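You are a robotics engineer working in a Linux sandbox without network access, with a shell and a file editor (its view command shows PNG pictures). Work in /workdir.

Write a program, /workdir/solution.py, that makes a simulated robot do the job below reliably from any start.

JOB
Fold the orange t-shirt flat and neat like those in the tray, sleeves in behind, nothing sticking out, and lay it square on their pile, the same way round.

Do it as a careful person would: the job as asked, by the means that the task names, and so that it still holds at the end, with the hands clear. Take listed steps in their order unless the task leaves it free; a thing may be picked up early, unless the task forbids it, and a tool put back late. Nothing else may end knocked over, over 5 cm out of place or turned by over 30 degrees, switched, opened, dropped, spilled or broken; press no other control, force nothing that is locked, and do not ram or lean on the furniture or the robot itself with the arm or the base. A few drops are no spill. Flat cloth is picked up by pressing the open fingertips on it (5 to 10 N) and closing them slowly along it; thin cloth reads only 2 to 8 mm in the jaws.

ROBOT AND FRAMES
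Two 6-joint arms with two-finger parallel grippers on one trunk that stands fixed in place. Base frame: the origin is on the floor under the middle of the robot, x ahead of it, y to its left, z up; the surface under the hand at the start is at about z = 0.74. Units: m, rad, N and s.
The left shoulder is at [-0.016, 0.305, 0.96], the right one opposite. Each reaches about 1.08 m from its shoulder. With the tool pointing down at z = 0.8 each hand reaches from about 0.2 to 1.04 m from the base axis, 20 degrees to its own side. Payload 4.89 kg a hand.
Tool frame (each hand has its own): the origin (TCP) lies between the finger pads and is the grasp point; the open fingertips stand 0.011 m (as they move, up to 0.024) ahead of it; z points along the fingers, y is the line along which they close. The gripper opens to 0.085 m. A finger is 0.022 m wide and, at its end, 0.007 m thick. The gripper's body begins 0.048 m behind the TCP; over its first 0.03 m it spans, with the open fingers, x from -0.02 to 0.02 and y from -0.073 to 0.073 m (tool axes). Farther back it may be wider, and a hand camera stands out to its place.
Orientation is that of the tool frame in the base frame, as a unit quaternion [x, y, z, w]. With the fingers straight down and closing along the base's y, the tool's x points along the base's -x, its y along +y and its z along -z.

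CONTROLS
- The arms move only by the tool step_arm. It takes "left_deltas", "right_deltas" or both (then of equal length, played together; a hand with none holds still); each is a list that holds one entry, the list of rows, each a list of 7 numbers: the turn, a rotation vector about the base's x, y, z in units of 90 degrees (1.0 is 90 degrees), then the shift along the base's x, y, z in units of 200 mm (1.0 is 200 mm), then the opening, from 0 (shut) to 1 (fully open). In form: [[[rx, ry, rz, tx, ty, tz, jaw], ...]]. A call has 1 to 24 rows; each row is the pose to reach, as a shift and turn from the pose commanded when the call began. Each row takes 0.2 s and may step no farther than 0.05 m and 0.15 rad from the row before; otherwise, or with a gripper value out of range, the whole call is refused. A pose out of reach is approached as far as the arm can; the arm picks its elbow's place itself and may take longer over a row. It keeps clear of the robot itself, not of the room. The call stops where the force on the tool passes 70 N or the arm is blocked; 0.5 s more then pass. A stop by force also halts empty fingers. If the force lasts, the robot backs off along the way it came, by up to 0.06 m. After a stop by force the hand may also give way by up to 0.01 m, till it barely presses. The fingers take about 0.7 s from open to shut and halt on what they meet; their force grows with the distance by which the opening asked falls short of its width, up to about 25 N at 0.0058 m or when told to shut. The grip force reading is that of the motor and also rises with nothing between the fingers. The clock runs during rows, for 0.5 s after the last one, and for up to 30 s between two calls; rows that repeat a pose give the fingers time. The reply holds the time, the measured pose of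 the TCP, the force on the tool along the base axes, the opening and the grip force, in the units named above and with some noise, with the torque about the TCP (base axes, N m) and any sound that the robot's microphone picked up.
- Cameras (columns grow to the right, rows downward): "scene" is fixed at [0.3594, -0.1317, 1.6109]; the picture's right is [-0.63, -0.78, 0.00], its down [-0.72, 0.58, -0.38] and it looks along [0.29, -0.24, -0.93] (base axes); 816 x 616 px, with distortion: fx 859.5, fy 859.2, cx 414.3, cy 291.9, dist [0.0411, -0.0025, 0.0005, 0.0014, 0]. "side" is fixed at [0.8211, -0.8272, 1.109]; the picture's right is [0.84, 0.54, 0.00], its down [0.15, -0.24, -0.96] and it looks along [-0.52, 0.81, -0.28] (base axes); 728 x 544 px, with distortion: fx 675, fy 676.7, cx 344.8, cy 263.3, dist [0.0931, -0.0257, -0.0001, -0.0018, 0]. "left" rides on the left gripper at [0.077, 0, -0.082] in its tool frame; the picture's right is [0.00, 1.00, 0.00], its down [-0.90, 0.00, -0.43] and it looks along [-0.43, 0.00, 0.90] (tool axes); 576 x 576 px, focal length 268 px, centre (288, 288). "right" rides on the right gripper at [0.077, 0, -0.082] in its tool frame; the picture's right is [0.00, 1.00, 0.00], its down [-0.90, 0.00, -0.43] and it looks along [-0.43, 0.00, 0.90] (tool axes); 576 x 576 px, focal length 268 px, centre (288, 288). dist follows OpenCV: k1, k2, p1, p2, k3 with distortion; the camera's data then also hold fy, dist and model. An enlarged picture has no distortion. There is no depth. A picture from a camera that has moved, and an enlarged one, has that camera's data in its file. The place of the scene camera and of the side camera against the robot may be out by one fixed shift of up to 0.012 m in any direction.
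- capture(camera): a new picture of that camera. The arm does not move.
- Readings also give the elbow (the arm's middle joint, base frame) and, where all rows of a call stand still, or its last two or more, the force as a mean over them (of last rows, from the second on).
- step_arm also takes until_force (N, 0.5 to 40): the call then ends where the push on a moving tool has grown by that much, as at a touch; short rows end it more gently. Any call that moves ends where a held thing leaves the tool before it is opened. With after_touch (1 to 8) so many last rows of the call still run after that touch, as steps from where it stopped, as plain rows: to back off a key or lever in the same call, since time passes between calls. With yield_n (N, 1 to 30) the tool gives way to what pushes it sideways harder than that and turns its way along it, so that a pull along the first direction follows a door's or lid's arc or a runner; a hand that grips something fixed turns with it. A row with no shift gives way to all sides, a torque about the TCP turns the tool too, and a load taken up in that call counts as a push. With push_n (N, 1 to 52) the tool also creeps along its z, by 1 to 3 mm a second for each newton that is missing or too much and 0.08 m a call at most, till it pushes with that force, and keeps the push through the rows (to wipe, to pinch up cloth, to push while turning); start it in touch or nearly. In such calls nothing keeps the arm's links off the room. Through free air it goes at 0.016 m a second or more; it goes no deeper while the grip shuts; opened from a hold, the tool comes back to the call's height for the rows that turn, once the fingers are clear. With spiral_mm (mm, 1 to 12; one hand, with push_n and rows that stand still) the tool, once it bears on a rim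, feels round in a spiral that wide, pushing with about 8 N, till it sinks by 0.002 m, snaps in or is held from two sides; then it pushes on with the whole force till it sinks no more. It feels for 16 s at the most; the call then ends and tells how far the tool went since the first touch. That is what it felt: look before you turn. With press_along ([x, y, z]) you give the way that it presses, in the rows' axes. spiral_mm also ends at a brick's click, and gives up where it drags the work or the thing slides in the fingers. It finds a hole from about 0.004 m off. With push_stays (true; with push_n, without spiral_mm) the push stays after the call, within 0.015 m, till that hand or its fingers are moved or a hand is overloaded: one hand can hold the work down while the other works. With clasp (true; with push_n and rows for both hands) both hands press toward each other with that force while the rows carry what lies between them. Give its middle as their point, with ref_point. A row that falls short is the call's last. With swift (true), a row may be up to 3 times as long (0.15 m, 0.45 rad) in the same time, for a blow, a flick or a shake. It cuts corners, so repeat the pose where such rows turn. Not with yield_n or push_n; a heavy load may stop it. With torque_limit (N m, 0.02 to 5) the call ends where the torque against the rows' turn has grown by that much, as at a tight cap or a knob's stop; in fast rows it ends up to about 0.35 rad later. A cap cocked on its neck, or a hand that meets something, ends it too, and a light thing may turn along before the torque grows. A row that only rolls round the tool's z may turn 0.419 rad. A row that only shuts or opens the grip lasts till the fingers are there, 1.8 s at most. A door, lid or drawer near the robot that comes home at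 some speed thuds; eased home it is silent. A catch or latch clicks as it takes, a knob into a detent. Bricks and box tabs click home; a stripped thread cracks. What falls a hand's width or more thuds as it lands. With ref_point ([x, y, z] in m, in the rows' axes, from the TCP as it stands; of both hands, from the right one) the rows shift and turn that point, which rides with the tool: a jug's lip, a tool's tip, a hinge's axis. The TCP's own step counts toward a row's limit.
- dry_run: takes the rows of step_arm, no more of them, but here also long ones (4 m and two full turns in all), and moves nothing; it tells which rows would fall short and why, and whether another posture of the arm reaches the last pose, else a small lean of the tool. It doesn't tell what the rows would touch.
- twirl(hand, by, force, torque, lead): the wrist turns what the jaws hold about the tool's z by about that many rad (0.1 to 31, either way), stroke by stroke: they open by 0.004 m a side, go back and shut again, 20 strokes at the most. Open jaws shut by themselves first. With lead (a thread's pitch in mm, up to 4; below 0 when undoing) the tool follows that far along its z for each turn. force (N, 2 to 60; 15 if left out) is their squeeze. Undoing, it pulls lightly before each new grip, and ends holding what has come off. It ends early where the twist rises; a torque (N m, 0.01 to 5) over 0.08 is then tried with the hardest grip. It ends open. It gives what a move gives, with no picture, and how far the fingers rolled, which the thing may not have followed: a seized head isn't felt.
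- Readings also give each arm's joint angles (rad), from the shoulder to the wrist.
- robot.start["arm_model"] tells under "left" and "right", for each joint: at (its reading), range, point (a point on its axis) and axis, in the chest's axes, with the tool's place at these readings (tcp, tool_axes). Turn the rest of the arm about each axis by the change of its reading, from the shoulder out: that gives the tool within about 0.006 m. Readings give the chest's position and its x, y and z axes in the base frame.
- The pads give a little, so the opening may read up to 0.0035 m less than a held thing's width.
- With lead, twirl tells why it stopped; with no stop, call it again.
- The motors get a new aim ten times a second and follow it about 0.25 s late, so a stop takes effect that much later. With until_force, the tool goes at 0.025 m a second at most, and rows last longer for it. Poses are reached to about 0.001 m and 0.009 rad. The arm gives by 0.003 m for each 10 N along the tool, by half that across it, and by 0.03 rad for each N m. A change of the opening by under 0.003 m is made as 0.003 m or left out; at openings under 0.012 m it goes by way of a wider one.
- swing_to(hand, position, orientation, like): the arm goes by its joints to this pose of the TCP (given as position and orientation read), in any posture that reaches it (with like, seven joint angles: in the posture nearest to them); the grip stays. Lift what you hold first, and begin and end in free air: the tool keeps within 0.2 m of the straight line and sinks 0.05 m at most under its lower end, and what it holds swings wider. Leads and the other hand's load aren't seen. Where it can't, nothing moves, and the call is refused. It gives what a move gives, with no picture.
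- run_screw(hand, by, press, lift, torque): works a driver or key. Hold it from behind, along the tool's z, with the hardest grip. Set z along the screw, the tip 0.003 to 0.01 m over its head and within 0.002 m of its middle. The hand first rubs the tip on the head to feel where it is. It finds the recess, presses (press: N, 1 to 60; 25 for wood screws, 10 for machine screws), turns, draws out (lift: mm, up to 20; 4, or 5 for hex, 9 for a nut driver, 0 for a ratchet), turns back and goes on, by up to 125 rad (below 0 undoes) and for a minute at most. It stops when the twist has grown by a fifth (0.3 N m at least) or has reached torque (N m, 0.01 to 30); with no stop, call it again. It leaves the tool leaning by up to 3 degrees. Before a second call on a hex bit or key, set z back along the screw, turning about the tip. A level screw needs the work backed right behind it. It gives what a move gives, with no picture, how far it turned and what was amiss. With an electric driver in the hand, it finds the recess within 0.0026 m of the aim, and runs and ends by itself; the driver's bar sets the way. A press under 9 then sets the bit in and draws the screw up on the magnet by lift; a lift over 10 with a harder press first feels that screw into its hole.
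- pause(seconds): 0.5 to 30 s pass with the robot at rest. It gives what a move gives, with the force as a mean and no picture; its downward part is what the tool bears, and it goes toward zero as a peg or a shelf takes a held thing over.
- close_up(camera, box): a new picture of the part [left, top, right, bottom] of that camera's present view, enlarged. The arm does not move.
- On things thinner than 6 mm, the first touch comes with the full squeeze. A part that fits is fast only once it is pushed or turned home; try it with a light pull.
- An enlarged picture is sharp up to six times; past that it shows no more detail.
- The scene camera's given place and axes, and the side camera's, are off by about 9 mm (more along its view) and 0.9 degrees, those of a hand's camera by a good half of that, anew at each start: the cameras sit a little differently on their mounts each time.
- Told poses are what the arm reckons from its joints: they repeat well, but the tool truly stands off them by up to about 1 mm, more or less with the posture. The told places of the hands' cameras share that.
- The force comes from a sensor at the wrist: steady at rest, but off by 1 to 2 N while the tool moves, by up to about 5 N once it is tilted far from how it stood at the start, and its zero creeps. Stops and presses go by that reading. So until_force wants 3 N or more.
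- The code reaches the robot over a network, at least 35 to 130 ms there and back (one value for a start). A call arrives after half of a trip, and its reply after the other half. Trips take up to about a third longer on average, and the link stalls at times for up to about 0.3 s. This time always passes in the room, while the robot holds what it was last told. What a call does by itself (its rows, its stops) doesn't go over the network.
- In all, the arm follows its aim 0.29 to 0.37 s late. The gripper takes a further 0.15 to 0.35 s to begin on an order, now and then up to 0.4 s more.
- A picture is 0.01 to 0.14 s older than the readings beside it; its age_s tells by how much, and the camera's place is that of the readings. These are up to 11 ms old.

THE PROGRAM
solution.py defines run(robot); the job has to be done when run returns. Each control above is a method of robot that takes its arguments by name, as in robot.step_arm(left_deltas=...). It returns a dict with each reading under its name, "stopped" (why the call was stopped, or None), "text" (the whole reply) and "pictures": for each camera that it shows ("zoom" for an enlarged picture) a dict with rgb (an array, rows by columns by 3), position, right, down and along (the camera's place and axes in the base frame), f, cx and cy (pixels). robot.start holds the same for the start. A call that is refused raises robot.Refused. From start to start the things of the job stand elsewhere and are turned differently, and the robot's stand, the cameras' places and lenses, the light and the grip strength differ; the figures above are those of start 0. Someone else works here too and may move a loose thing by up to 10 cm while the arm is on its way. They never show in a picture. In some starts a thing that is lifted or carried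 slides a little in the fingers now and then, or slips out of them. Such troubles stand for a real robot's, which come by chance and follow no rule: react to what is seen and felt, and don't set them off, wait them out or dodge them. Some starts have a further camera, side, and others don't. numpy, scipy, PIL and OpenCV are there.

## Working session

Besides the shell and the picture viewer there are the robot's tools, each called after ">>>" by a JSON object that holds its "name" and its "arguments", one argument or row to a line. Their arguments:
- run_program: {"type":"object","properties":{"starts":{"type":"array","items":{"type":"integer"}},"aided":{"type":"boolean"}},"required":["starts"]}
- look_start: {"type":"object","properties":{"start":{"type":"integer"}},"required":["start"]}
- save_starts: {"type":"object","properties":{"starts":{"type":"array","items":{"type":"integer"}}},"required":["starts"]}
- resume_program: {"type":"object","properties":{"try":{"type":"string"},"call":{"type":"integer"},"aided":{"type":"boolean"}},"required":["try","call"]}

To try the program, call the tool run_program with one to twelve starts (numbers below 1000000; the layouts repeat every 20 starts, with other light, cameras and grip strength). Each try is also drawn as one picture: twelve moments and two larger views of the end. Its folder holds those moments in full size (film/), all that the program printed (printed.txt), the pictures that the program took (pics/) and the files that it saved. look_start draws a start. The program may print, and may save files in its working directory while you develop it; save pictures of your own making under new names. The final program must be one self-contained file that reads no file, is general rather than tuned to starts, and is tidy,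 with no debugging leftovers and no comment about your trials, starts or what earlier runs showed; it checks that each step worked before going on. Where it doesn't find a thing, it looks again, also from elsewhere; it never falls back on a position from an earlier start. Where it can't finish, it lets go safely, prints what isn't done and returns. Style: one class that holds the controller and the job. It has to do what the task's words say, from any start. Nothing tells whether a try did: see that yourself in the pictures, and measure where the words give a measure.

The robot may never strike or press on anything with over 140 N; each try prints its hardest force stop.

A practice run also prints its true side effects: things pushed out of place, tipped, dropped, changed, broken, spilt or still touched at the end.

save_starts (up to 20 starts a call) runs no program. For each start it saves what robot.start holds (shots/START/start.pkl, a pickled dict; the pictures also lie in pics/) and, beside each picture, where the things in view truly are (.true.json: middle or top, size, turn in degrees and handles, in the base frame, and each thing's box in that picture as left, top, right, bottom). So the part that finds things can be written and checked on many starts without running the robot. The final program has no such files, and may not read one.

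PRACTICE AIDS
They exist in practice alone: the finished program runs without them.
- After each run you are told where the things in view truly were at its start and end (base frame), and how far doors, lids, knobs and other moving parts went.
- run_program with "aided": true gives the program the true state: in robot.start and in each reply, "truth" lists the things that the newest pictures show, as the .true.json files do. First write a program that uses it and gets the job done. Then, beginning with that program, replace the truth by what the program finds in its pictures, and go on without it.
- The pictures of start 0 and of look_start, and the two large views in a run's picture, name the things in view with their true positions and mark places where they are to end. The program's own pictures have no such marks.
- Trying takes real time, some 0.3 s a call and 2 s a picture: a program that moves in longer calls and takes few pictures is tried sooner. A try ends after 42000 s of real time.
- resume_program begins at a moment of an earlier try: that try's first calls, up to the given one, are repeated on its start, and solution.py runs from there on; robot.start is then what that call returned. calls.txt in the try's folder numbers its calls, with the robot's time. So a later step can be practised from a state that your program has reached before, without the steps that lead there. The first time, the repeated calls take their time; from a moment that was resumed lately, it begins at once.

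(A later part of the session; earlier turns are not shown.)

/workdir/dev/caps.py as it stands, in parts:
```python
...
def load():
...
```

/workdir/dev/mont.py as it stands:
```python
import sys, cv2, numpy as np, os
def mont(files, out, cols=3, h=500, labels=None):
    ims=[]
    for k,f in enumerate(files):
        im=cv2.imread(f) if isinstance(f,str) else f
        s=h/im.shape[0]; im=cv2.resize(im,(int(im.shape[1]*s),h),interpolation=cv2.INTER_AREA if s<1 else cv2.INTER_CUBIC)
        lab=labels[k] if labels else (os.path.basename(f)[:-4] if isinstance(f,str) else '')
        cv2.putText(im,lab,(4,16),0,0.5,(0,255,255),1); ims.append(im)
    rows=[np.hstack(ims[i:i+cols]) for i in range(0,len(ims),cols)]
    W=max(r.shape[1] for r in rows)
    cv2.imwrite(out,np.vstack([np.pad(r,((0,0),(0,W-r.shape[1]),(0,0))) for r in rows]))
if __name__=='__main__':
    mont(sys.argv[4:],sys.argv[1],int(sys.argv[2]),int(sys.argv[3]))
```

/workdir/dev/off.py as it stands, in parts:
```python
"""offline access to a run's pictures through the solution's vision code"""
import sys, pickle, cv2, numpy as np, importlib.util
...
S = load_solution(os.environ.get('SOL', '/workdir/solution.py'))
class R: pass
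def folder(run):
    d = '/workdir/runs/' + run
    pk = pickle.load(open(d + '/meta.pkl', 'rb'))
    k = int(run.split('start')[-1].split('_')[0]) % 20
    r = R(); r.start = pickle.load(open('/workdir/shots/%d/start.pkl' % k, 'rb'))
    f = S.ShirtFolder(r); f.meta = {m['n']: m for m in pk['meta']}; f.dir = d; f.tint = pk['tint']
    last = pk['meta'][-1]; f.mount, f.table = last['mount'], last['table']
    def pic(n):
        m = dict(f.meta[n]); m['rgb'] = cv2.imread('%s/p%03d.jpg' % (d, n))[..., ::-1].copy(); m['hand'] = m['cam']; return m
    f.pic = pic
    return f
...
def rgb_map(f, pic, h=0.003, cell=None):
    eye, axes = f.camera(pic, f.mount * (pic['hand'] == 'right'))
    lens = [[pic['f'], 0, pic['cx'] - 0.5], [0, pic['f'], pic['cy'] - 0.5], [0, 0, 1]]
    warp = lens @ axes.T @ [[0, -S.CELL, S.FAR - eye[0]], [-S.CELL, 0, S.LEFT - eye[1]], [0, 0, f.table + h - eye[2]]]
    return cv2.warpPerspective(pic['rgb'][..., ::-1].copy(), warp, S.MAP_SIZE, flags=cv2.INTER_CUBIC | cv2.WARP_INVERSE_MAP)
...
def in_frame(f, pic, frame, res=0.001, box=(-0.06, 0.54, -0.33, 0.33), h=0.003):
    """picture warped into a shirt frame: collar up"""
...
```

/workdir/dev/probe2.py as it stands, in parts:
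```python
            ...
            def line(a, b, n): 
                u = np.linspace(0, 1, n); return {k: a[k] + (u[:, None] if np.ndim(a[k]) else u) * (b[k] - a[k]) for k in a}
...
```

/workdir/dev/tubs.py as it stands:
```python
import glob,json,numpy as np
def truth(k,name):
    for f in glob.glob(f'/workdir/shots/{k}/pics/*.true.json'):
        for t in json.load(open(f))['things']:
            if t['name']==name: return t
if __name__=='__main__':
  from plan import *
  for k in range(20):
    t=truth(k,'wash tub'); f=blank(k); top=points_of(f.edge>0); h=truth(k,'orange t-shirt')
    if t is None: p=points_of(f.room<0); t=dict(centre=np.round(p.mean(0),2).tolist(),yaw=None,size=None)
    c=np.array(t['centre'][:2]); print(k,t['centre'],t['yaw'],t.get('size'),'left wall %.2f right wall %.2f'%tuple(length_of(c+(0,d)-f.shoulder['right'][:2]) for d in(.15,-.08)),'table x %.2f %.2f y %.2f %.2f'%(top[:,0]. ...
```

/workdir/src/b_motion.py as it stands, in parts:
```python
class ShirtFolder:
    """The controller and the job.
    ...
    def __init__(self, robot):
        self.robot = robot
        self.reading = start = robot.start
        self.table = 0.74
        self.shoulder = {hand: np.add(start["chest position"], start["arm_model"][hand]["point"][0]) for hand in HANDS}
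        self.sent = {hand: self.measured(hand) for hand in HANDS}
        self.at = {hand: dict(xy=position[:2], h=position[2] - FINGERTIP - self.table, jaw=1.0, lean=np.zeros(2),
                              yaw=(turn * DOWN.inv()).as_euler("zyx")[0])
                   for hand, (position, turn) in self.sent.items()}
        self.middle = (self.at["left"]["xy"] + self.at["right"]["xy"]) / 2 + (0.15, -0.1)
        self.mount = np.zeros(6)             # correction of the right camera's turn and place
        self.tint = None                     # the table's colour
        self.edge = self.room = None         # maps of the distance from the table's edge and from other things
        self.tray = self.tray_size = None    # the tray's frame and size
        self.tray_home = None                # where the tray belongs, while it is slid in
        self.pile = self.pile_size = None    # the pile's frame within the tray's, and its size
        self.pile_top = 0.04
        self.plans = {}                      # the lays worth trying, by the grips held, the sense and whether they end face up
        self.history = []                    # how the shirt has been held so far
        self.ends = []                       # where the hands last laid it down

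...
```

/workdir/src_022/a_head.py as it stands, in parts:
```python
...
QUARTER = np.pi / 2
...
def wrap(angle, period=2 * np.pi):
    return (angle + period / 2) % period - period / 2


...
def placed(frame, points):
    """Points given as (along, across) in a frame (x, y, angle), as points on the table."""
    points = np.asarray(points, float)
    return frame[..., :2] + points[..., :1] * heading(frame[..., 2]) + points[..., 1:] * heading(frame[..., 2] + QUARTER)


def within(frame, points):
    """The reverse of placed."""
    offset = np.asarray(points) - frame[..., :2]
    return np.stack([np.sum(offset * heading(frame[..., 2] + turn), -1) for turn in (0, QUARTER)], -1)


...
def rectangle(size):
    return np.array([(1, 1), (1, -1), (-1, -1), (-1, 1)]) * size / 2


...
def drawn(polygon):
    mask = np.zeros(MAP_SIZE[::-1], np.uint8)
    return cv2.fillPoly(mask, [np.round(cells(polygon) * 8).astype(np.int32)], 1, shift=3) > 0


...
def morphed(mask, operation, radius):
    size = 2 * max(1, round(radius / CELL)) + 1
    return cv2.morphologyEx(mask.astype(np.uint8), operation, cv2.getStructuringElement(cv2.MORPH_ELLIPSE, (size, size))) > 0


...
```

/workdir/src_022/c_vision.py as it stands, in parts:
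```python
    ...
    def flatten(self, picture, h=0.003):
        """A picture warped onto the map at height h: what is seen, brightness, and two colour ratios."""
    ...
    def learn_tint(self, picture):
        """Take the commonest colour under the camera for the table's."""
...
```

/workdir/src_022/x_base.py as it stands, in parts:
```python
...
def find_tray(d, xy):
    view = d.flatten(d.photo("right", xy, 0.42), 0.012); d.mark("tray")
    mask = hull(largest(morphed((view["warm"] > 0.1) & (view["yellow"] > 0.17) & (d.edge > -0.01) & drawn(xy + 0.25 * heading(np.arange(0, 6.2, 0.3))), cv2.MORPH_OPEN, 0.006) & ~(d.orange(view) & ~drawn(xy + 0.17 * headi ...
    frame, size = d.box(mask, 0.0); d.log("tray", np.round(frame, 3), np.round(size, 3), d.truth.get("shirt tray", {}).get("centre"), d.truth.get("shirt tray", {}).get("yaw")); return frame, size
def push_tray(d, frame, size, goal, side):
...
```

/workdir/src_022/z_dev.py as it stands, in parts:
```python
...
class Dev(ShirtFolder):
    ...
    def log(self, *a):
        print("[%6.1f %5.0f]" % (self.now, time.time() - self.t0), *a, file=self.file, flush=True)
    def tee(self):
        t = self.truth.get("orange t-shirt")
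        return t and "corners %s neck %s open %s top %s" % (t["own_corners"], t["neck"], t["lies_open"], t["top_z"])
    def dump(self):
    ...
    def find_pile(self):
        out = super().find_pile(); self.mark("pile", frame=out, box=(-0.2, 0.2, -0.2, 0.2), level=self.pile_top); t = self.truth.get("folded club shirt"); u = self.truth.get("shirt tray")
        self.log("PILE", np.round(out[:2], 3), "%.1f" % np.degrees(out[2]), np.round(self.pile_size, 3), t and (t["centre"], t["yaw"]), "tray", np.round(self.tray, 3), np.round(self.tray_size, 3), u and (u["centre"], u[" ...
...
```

```bash
cd /workdir && cat > dev/expo.py <<'E'
import pickle,glob,numpy as np,cv2,os
rows=[]
files=[(int(f.split('/')[1]),f) for f in glob.glob('shots/*/pics/000_right.png')]+[(int(f.split('/')[1].split('start')[1]),f) for f in glob.glob('runs/0[12][12]_start[12]??/pics/000_right.png')]
for k,f in files:
    im=cv2.imread(f)[20:330,60:-60,::-1].reshape(-1,3).astype(float); l=np.log(im+4); w=l[:,0]-l[:,1]; y=l[:,1]-l[:,2]
    tab=(abs(w+.07)<.1)&(abs(y-.07)<.1)&(im[:,1]>40)
    if tab.mean()<0.1: print('odd',k,f,tab.mean()); continue
    t=np.percentile(im[tab],75,axis=0); tw,ty=np.median(w[tab]),np.median(y[tab])
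    o=(w-tw>.35)&(y-ty>.15); b=o&(im[:,1]>np.percentile(im[o,1],70)) if o.sum()>100 else o
    rows.append((t[1],k,np.round(t).astype(int).tolist(),round(tw,2),round(ty,2),np.round(np.median(im[b],axis=0)).astype(int).tolist() if b.any() else None,np.round([np.median(w[b])-tw,np.median(y[b])-ty],2).tolist() if b.any() else None))
rows.sort()
for r in rows[:6]+rows[6:-14:8]+rows[-14:]: print(*r[1:])
print(len(rows))
E
python3 dev/expo.py
```

```text
odd 340 shots/340/pics/000_right.png 0.0010186757215619694
odd 322 shots/322/pics/000_right.png 0.0
301 [109, 121, 115] -0.1 0.05 [167, 108, 54] [0.53, 0.59]
208 [120, 126, 111] -0.05 0.13 [181, 118, 60] [0.46, 0.53]
315 [130, 136, 125] -0.04 0.09 [208, 131, 70] [0.49, 0.5]
0 [129, 137, 125] -0.06 0.09 [163, 100, 55] [0.53, 0.5]
337 [131, 139, 136] -0.05 0.02 [206, 128, 71] [0.51, 0.53]
203 [133, 141, 123] -0.06 0.14 [188, 117, 60] [0.51, 0.5]
206 [133, 141, 130] -0.05 0.08 [205, 128, 66] [0.52, 0.55]
112 [148, 155, 142] -0.04 0.09 [227, 144, 76] [0.48, 0.53]
304 [148, 158, 148] -0.06 0.07 [228, 150, 80] [0.48, 0.53]
323 [147, 161, 150] -0.09 0.07 [221, 149, 84] [0.47, 0.46]
3 [151, 164, 153] -0.08 0.07 [228, 151, 84] [0.48, 0.48]
338 [157, 165, 142] -0.04 0.15 [249, 159, 79] [0.48, 0.52]
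335 [157, 170, 156] -0.1 0.09 [233, 159, 86] [0.48, 0.51]
345 [165, 172, 149] -0.04 0.14 [227, 140, 73] [0.52, 0.5]
113 [168, 176, 160] -0.04 0.09 [249, 163, 92] [0.45, 0.46]
1 [177, 184, 164] -0.04 0.12 [255, 175, 88] [0.41, 0.54]
350 [184, 193, 174] -0.04 0.1 [255, 178, 93] [0.39, 0.53]
313 [194, 194, 166] 0.0 0.16 [253, 170, 87] [0.39, 0.48]
317 [191, 197, 177] -0.03 0.11 [255, 176, 88] [0.39, 0.57]
333 [192, 200, 181] -0.04 0.1 [253, 167, 91] [0.44, 0.49]
346 [188, 200, 181] -0.06 0.1 [255, 182, 104] [0.39, 0.44]
356 [186, 202, 189] -0.09 0.07 [255, 191, 109] [0.37, 0.48]
314 [191, 203, 180] -0.06 0.12 [254, 185, 107] [0.37, 0.41]
342 [192, 203, 176] -0.06 0.14 [255, 181, 90] [0.39, 0.54]
343 [189, 204, 190] -0.09 0.07 [253, 184, 108] [0.4, 0.43]
216 [193, 205, 189] -0.06 0.08 [255, 183, 100] [0.38, 0.51]
303 [190, 205, 201] -0.07 0.02 [210, 153, 89] [0.38, 0.51]
318 [213, 208, 178] 0.03 0.15 [254, 158, 86] [0.43, 0.45]
302 [202, 209, 184] -0.03 0.13 [255, 175, 96] [0.4, 0.47]
334 [178, 209, 204] -0.17 0.02 [241, 173, 95] [0.49, 0.57]
100
```

```bash
cd /workdir && python3 dev/mont.py view/a.png 4 330 shots/340/pics/000_right.png shots/322/pics/000_right.png shots/318/pics/000_right.png shots/334/pics/000_right.png shots/340/pics/000_left.png shots/322/pics/000_left.png shots/318/pics/000_left.png shots/301/pics/000_right.png shots/340/pics/000_scene.png shots/322/pics/000_scene.png shots/318/pics/000_scene.png shots/334/pics/000_scene.png
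```

```text
(no output)
```

View /workdir/view/a.png

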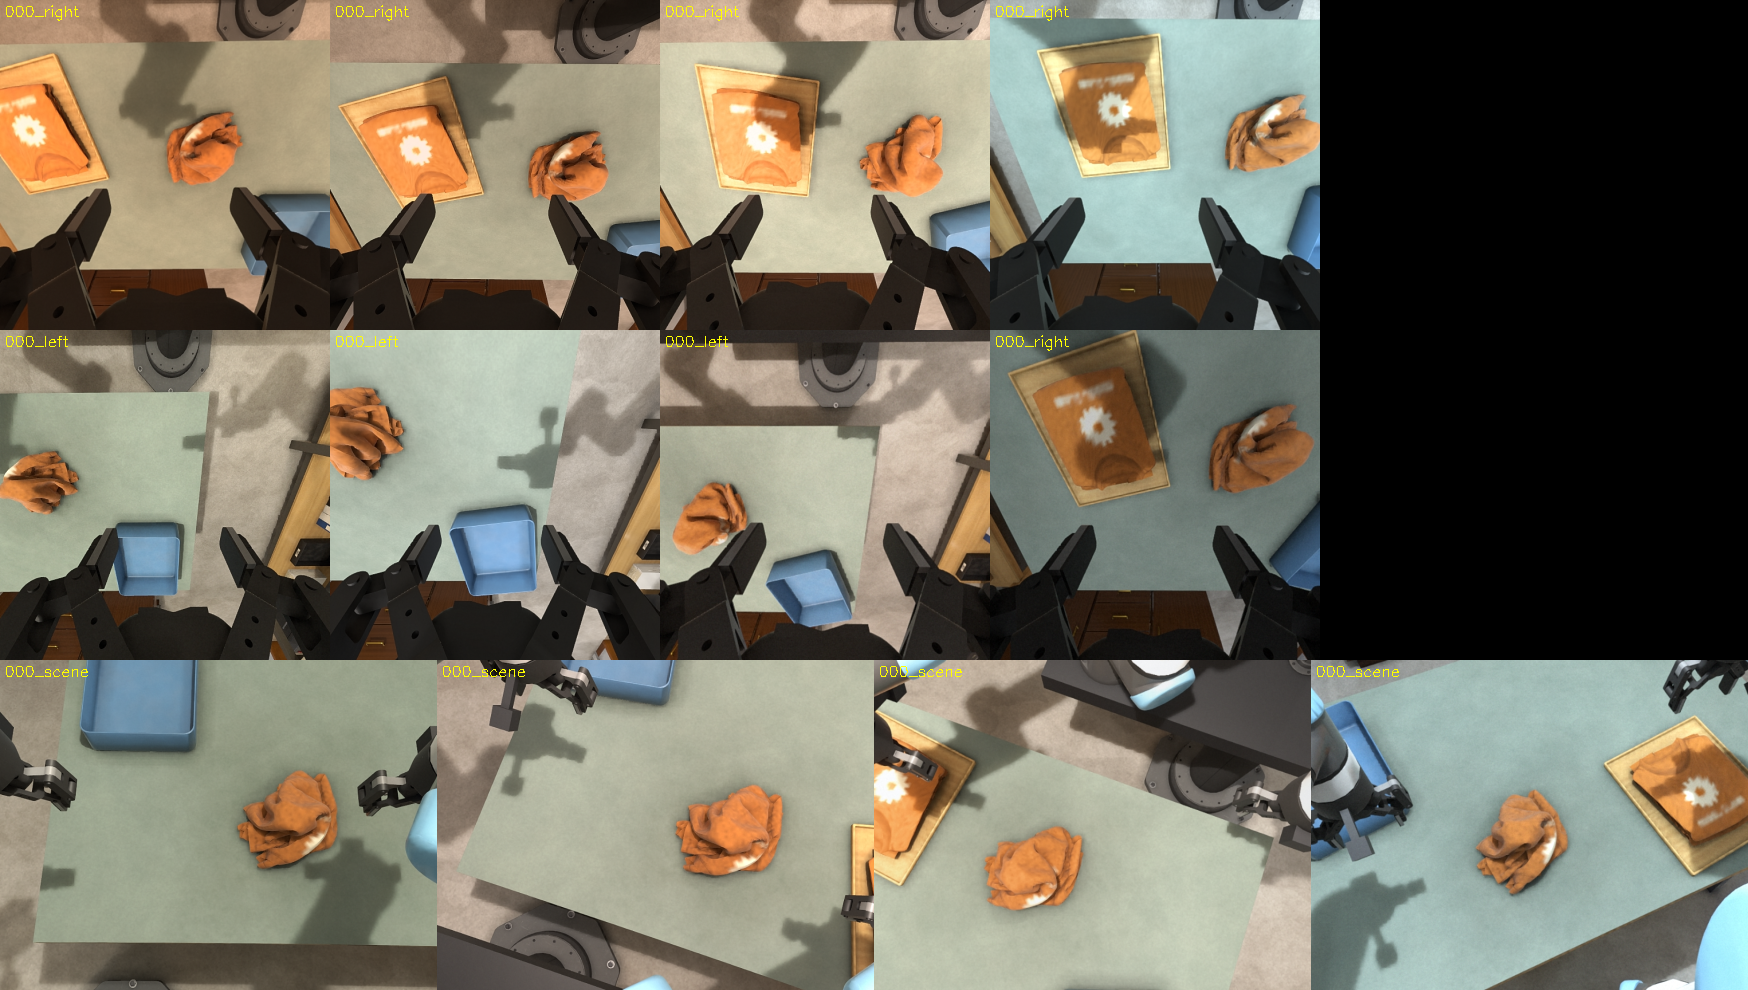

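```bash
cd /workdir/dev && cat > colours.py <<'E'
from off import *
import glob,json
from tubs import truth
globals().update({k: v for k, v in vars(S).items() if not k.startswith('__')})
def start_view(k):
    r=R(); r.start=pickle.load(open('/workdir/shots/%d/start.pkl'%k,'rb')); f=S.ShirtFolder(r); p=r.start['pictures']['right']; p['position']=np.array(p['position'])
    f.middle=np.array(truth(k,'orange t-shirt')['centre'][:2]); f.learn_tint(p); return f,p
if __name__=='__main__':
  out=[]
  for k in sorted(int(d.split('/')[-1]) for d in glob.glob('/workdir/shots/*')):
    f,p=start_view(k); t=truth(k,'shirt tray')
    if t is None: continue
    fr=np.array([*t['centre'][:2],np.radians(t['yaw'])]); fr[2]=wrap(fr[2]+QUARTER,np.pi); p['hand']='right'
    box=lambda a,b: drawn(placed(fr,rectangle(np.array([a,b]))))
    vp,vw=f.flatten(p,.046),f.flatten(p,.005); rp,rw=rgb_map(f,p,.046),rgb_map(f,p,.005)
    pile=box(.17,.15)&vp['seen']&~morphed(vp['yellow']<.2,cv2.MORPH_DILATE,.012)
    wood=box(.3,.25)&~box(.28,.26)&vw['seen']&~morphed(vw['warm']+.5*vw['yellow']>.55,cv2.MORPH_DILATE,.0) if 0 else box(.3,.24)&~box(.275,.3)&vw['seen']
    for name,m,v,rgb in (('pile',pile,vp,rp),('wood',wood,vw,rw)):
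        if m.sum()>50: i=np.random.choice(m.sum(),min(m.sum(),300),replace=False); out.append((k,name,v['warm'][m][i],v['yellow'][m][i],rgb[m][i]))
  im=np.full((700,1600,3),255,np.uint8)
  for k,name,w,y,rgb in out:
    for a,b,c in zip(w,y,rgb): cv2.circle(im,(int(a*1000)+100+800*(c[2]>=248),700-int(b*1000)),1,(0,0,255) if name=='pile' else (255,0,0),-1)
  for o in (0,800):
    for x in np.arange(0,.71,.1): cv2.line(im,(o+100+int(x*1000),0),(o+100+int(x*1000),700),(180,180,180)); cv2.line(im,(o,700-int(x*1000)),(o+800,700-int(x*1000)),(180,180,180)); cv2.putText(im,'%.1f'%x,(o+100+int(x*1000),695),0,.5,(0,0,0)); cv2.putText(im,'%.1f'%x,(o+60,700-int(x*1000)),0,.5,(0,0,0))
  cv2.imwrite('/workdir/view/a.png',im); print(len(out))
E
python3 colours.py
```

```text
87
```

View /workdir/view/a.png

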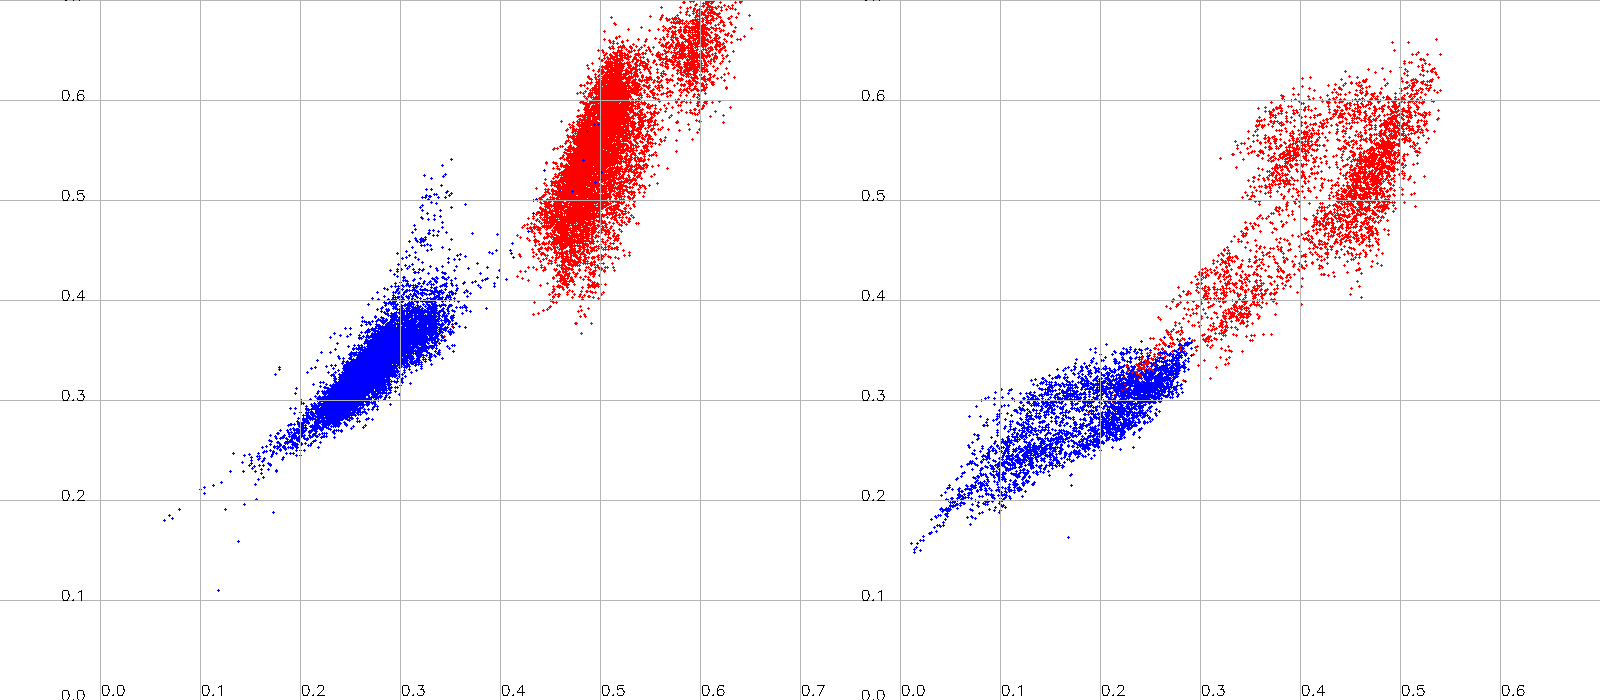

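```bash
cd /workdir
grep -h TROUBLE runs/022_*/log.txt | cut -d']' -f2 | cut -c1-70 | sort | uniq -c | sort -rn; for s in 209 210; do echo == $s; grep -n "JUDGE\|CHOSE\|TROUBLE\|OPEN" runs/022_start$s/log.txt | awk '{k=$4 $5 $6 $7; if (k!=p) print; p=k}' | tail -7 | cut -c1-150; done; grep -B3 "passed its limit at 103" runs/022_start202/log.txt | cut -c1-330 | head -5
```

```text
     84  TROUBLE the shirt was not found on the table
     36  TROUBLE the tray was not found
     29  TROUBLE the pile was not seen well enough
     14  TROUBLE a move was refused: row 1 steps farther than a row can; nothi
      6  TROUBLE something is in the way of the hands
      4  TROUBLE the left hand holds too little cloth
      2  TROUBLE the tray could not be slid into place
      1  TROUBLE the shirt has moved
      1  TROUBLE the right hand holds too little cloth
      1  TROUBLE the pile was not found
      1  TROUBLE a move was stopped: stopped in row 18 (left hand): the arm wa
      1  TROUBLE a move was stopped: stopped in row 16 (right hand): the force
      1  TROUBLE a move was stopped: stopped in row 1 (left hand): the arm was
== 209
83:[ 163.9   926] CHOSE cuff and cuff cost 2.98 from 139 end [ 0.4  -0.34] line 90 drag 180
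104:[ 208.6  1144] JUDGE [ 0.714 -0.336  3.229] score 69 {'hem+1': 0.3, 'cuff+1': 0.0, 'hem-1': 0.15, 'cuff-1': 0.0} print False waist False halved No
105:[ 208.6  1152] CHOSE cuff and hem cost 1.95 from 166 end [ 0.46 -0.4 ] line 100 drag 190
126:[ 255.8  1351] JUDGE [ 0.636 -0.582  1.614] score 85 {'hem+1': 0.36, 'shoulder+1': 0.4, 'cuff+1': 0.18, 'hem-1': 0.17, 'shoulder-1': 0.78, 'cuff-1
127:[ 255.8  1358] CHOSE hem and shoulder cost 4.30 from 89 end [ 0.64 -0.14] line 120 drag 30
140:[ 282.1  1463] TROUBLE a move was refused: row 1 steps farther than a row can; nothing moved
147:[ 292.8  1514] TROUBLE the shirt was not found on the table
== 210
315:[ 685.7  3377] CHOSE ends cost 2.86 from 81 end [ 0.72 -0.2 ] line 120 drag 30
335:[ 728.1  3598] JUDGE [ 0.521 -0.119  5.76 ] score 45 {'hem+1': 1.28, 'hem-1': 0.4, 'cuff-1': 0.27} print False waist False halved None
336:[ 728.1  3604] CHOSE cuff and hem cost 4.62 from 140 end [ 0.46 -0.26] line 90 drag 180
357:[ 776.5  3778] JUDGE [ 0.573 -0.027  4.983] score 51 {'shoulder+1': 0.17, 'cuff+1': 0.2, 'hem-1': 0.73, 'shoulder-1': 0.99, 'cuff-1': 0.0} print F
358:[ 776.5  3784] CHOSE hem and shoulder cost 5.01 from 108 end [ 0.7  -0.18] line 120 drag 30
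371:[ 802.6  3876] TROUBLE a move was refused: row 1 steps farther than a row can; nothing moved
378:[ 813.3  3914] TROUBLE the shirt was not found on the table
[ 726.1  3404]   #359 left_de,right_d,until_f rows 4 dt 3.1 stopped in row 4 (left hand): the force on the tool changed by as much as was asked; the commanded pose now li | l [0.753, -0.045, 1.15] w0.0036 F[-0.9, -1.8, -1.8] | r [0.857, -0.62, 1.151] w0.0040 F[-1.2, 1.5, 1.1]
[ 726.1  3404] span 0.576
[ 726.1  3406] PIC 115 hang corners [[0.752, -0.025, 1.131], [0.776, -0.298, 0.958], [0.868, -0.631, 1.138], [0.781, -0.229, 0.82]] neck [0.817, -0.488, 0.916] open 0.15 top 1.145
[ 730.4  3443]   #361 left_de,right_d rows 24 dt 4.3 stopped in row 16 (right hand): the force on the tool passed its limit at 103 N (the readings are from after t | l [0.391, -0.117, 0.786] w0.0116 F[-1.3, 0.7, -2.7] | r [0.495, -0.685, 0.81] w0.0052 F[-1.3, 0.3, 7.6]
[ 730.4  3443] TROUBLE a move was stopped: stopped in row 16 (right hand): the force on the tool passed its limit at 103 N (the readings are from after the stop); the commanded pose is now the measured one
```

```bash
cd /workdir && grep -h "NEAT" runs/022_*/log.txt | cut -c16-420; grep -h -B2 "has moved" runs/022_*/log.txt | cut -c1-250;  cat > dev/finals.py <<'E'
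"""final packets in the true pile frame: python3 finals.py out runs.."""
from off import *
globals().update({k: v for k, v in vars(S).items() if not k.startswith('__')})
ims=[]
for run in sys.argv[2:]:
    f=folder(run); ns=[m['n'] for m in f.meta.values() if m.get('tag')=='final' and m['cam']=='right']
    if not ns: continue
    n=ns[-2] if len(ns)>1 else ns[-1]; m=f.meta[n]; t=m['truth'].get('folded club shirt'); f.mount=m['mount']
    fr=m['frame'] if t is None else np.array([*t['centre'][:2],m['frame'][2]+wrap(np.radians(t['yaw'])-m['frame'][2],QUARTER)])
    im,to=in_frame(f,f.pic(n),fr,0.0008,(-.17,.17,-.15,.15),0.06)
    for d,c in ((0,(0,255,0)),(.03,(0,0,255)),(-.05,(255,0,0))): cv2.polylines(im,[to(rectangle(np.array([.244,.215])+d))],True,c,1)
    s=m['truth'].get('orange t-shirt')
    if s:
        for p in to(within(fr,np.array(s['corners'])[:,:2])): cv2.circle(im,tuple(p.tolist()),4,(255,255,0),-1)
        for p in to(within(fr,np.array(s['own_corners']+[s['neck']])[:,:2])): cv2.circle(im,tuple(p.tolist()),3,(255,0,255),-1)
    cv2.putText(im,'%s top %s'%(run[9:],s and s['top_z']),(5,18),0,.6,(0,0,0),2); ims.append(im)
while len(ims)%4: ims.append(ims[0]*0)
cv2.imwrite(sys.argv[1],np.vstack([np.hstack(ims[i:i+4]) for i in range(0,len(ims),4)]))
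E
cd dev && python3 finals.py ../view/a.png $(cd ../runs; ls -d 022_*)
```

```text
NEAT True {'name': 'orange t-shirt', 'centre': [0.523, -0.465, 0.802], 'corners': [[0.661, -0.391, 0.799], [0.434, -0.355, 0.8], [0.401, -0.522, 0.828], [0.646, -0.565, 0.801]], 'top_z': 0.841, 'own_corners': [[0.626, -0.426, 0.791], [0.595, -0.45, 0.788], [0.538, -0.409, 0.787], [0.562, -0.483, 0.804]], 'lies_open': 0.27, 'neck': [0.647, -0.509, 0.788]}
NEAT True {'name': 'orange t-shirt', 'centre': [0.421, -0.263, 0.801], 'corners': [[0.548, -0.183, 0.808], [0.317, -0.164, 0.798], [0.306, -0.33, 0.818], [0.53, -0.375, 0.797]], 'top_z': 0.846, 'own_corners': [[0.528, -0.247, 0.788], [0.517, -0.272, 0.788], [0.429, -0.209, 0.793], [0.461, -0.279, 0.799]], 'lies_open': 0.26, 'neck': [0.543, -0.293, 0.788]}
NEAT True {'name': 'orange t-shirt', 'centre': [0.533, -0.402, 0.8], 'corners': [[0.665, -0.341, 0.797], [0.451, -0.274, 0.806], [0.404, -0.452, 0.812], [0.617, -0.535, 0.802]], 'top_z': 0.83, 'own_corners': [[0.651, -0.38, 0.788], [0.638, -0.437, 0.788], [0.581, -0.345, 0.787], [0.553, -0.401, 0.805]], 'lies_open': 0.28, 'neck': [0.645, -0.46, 0.795]}
NEAT True {'name': 'orange t-shirt', 'centre': [0.528, -0.438, 0.8], 'corners': [[0.67, -0.366, 0.798], [0.428, -0.349, 0.799], [0.403, -0.516, 0.805], [0.646, -0.536, 0.807]], 'top_z': 0.822, 'own_corners': [[0.662, -0.411, 0.788], [0.617, -0.416, 0.788], [0.534, -0.386, 0.787], [0.545, -0.464, 0.802]], 'lies_open': 0.25, 'neck': [0.645, -0.475, 0.798]}
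NEAT True {'name': 'orange t-shirt', 'centre': [0.708, -0.449, 0.801], 'corners': [[0.851, -0.445, 0.797], [0.663, -0.316, 0.799], [0.568, -0.439, 0.813], [0.765, -0.591, 0.806]], 'top_z': 0.827, 'own_corners': [[0.798, -0.49, 0.794], [0.808, -0.467, 0.788], [0.77, -0.419, 0.787], [0.702, -0.506, 0.799]], 'lies_open': 0.24, 'neck': [0.798, -0.545, 0.793]}
NEAT True {'name': 'orange t-shirt', 'centre': [0.589, -0.482, 0.8], 'corners': [[0.736, -0.447, 0.806], [0.534, -0.349, 0.81], [0.446, -0.502, 0.818], [0.649, -0.622, 0.798]], 'top_z': 0.838, 'own_corners': [[0.709, -0.489, 0.791], [0.66, -0.521, 0.788], [0.642, -0.429, 0.787], [0.624, -0.504, 0.796]], 'lies_open': 0.28, 'neck': [0.699, -0.56, 0.788]}
[ 206.4  1152]   #117 right_d,swift rows 5 dt 9.0  SHORT:time: 206.4 left_position: [0.3841, -0.2439, 0.9109] left_orientation: [0.407, 0.902, 0.104, -0.104] left_wrist_force: [0.3, -0.4, -0.9] left_moment: [0.1, 0.04, 0.0] left_width: 0.0853 left_gr
[ 206.4  1154] PIC 42 hover corners [[0.53, 0.079, 0.759], [0.312, -0.022, 0.649], [0.377, -0.199, 0.746], [0.633, -0.109, 0.758]] neck [0.557, -0.15, 0.755] open 0.57 top 0.782
[ 206.4  1154] TROUBLE the shirt has moved
```

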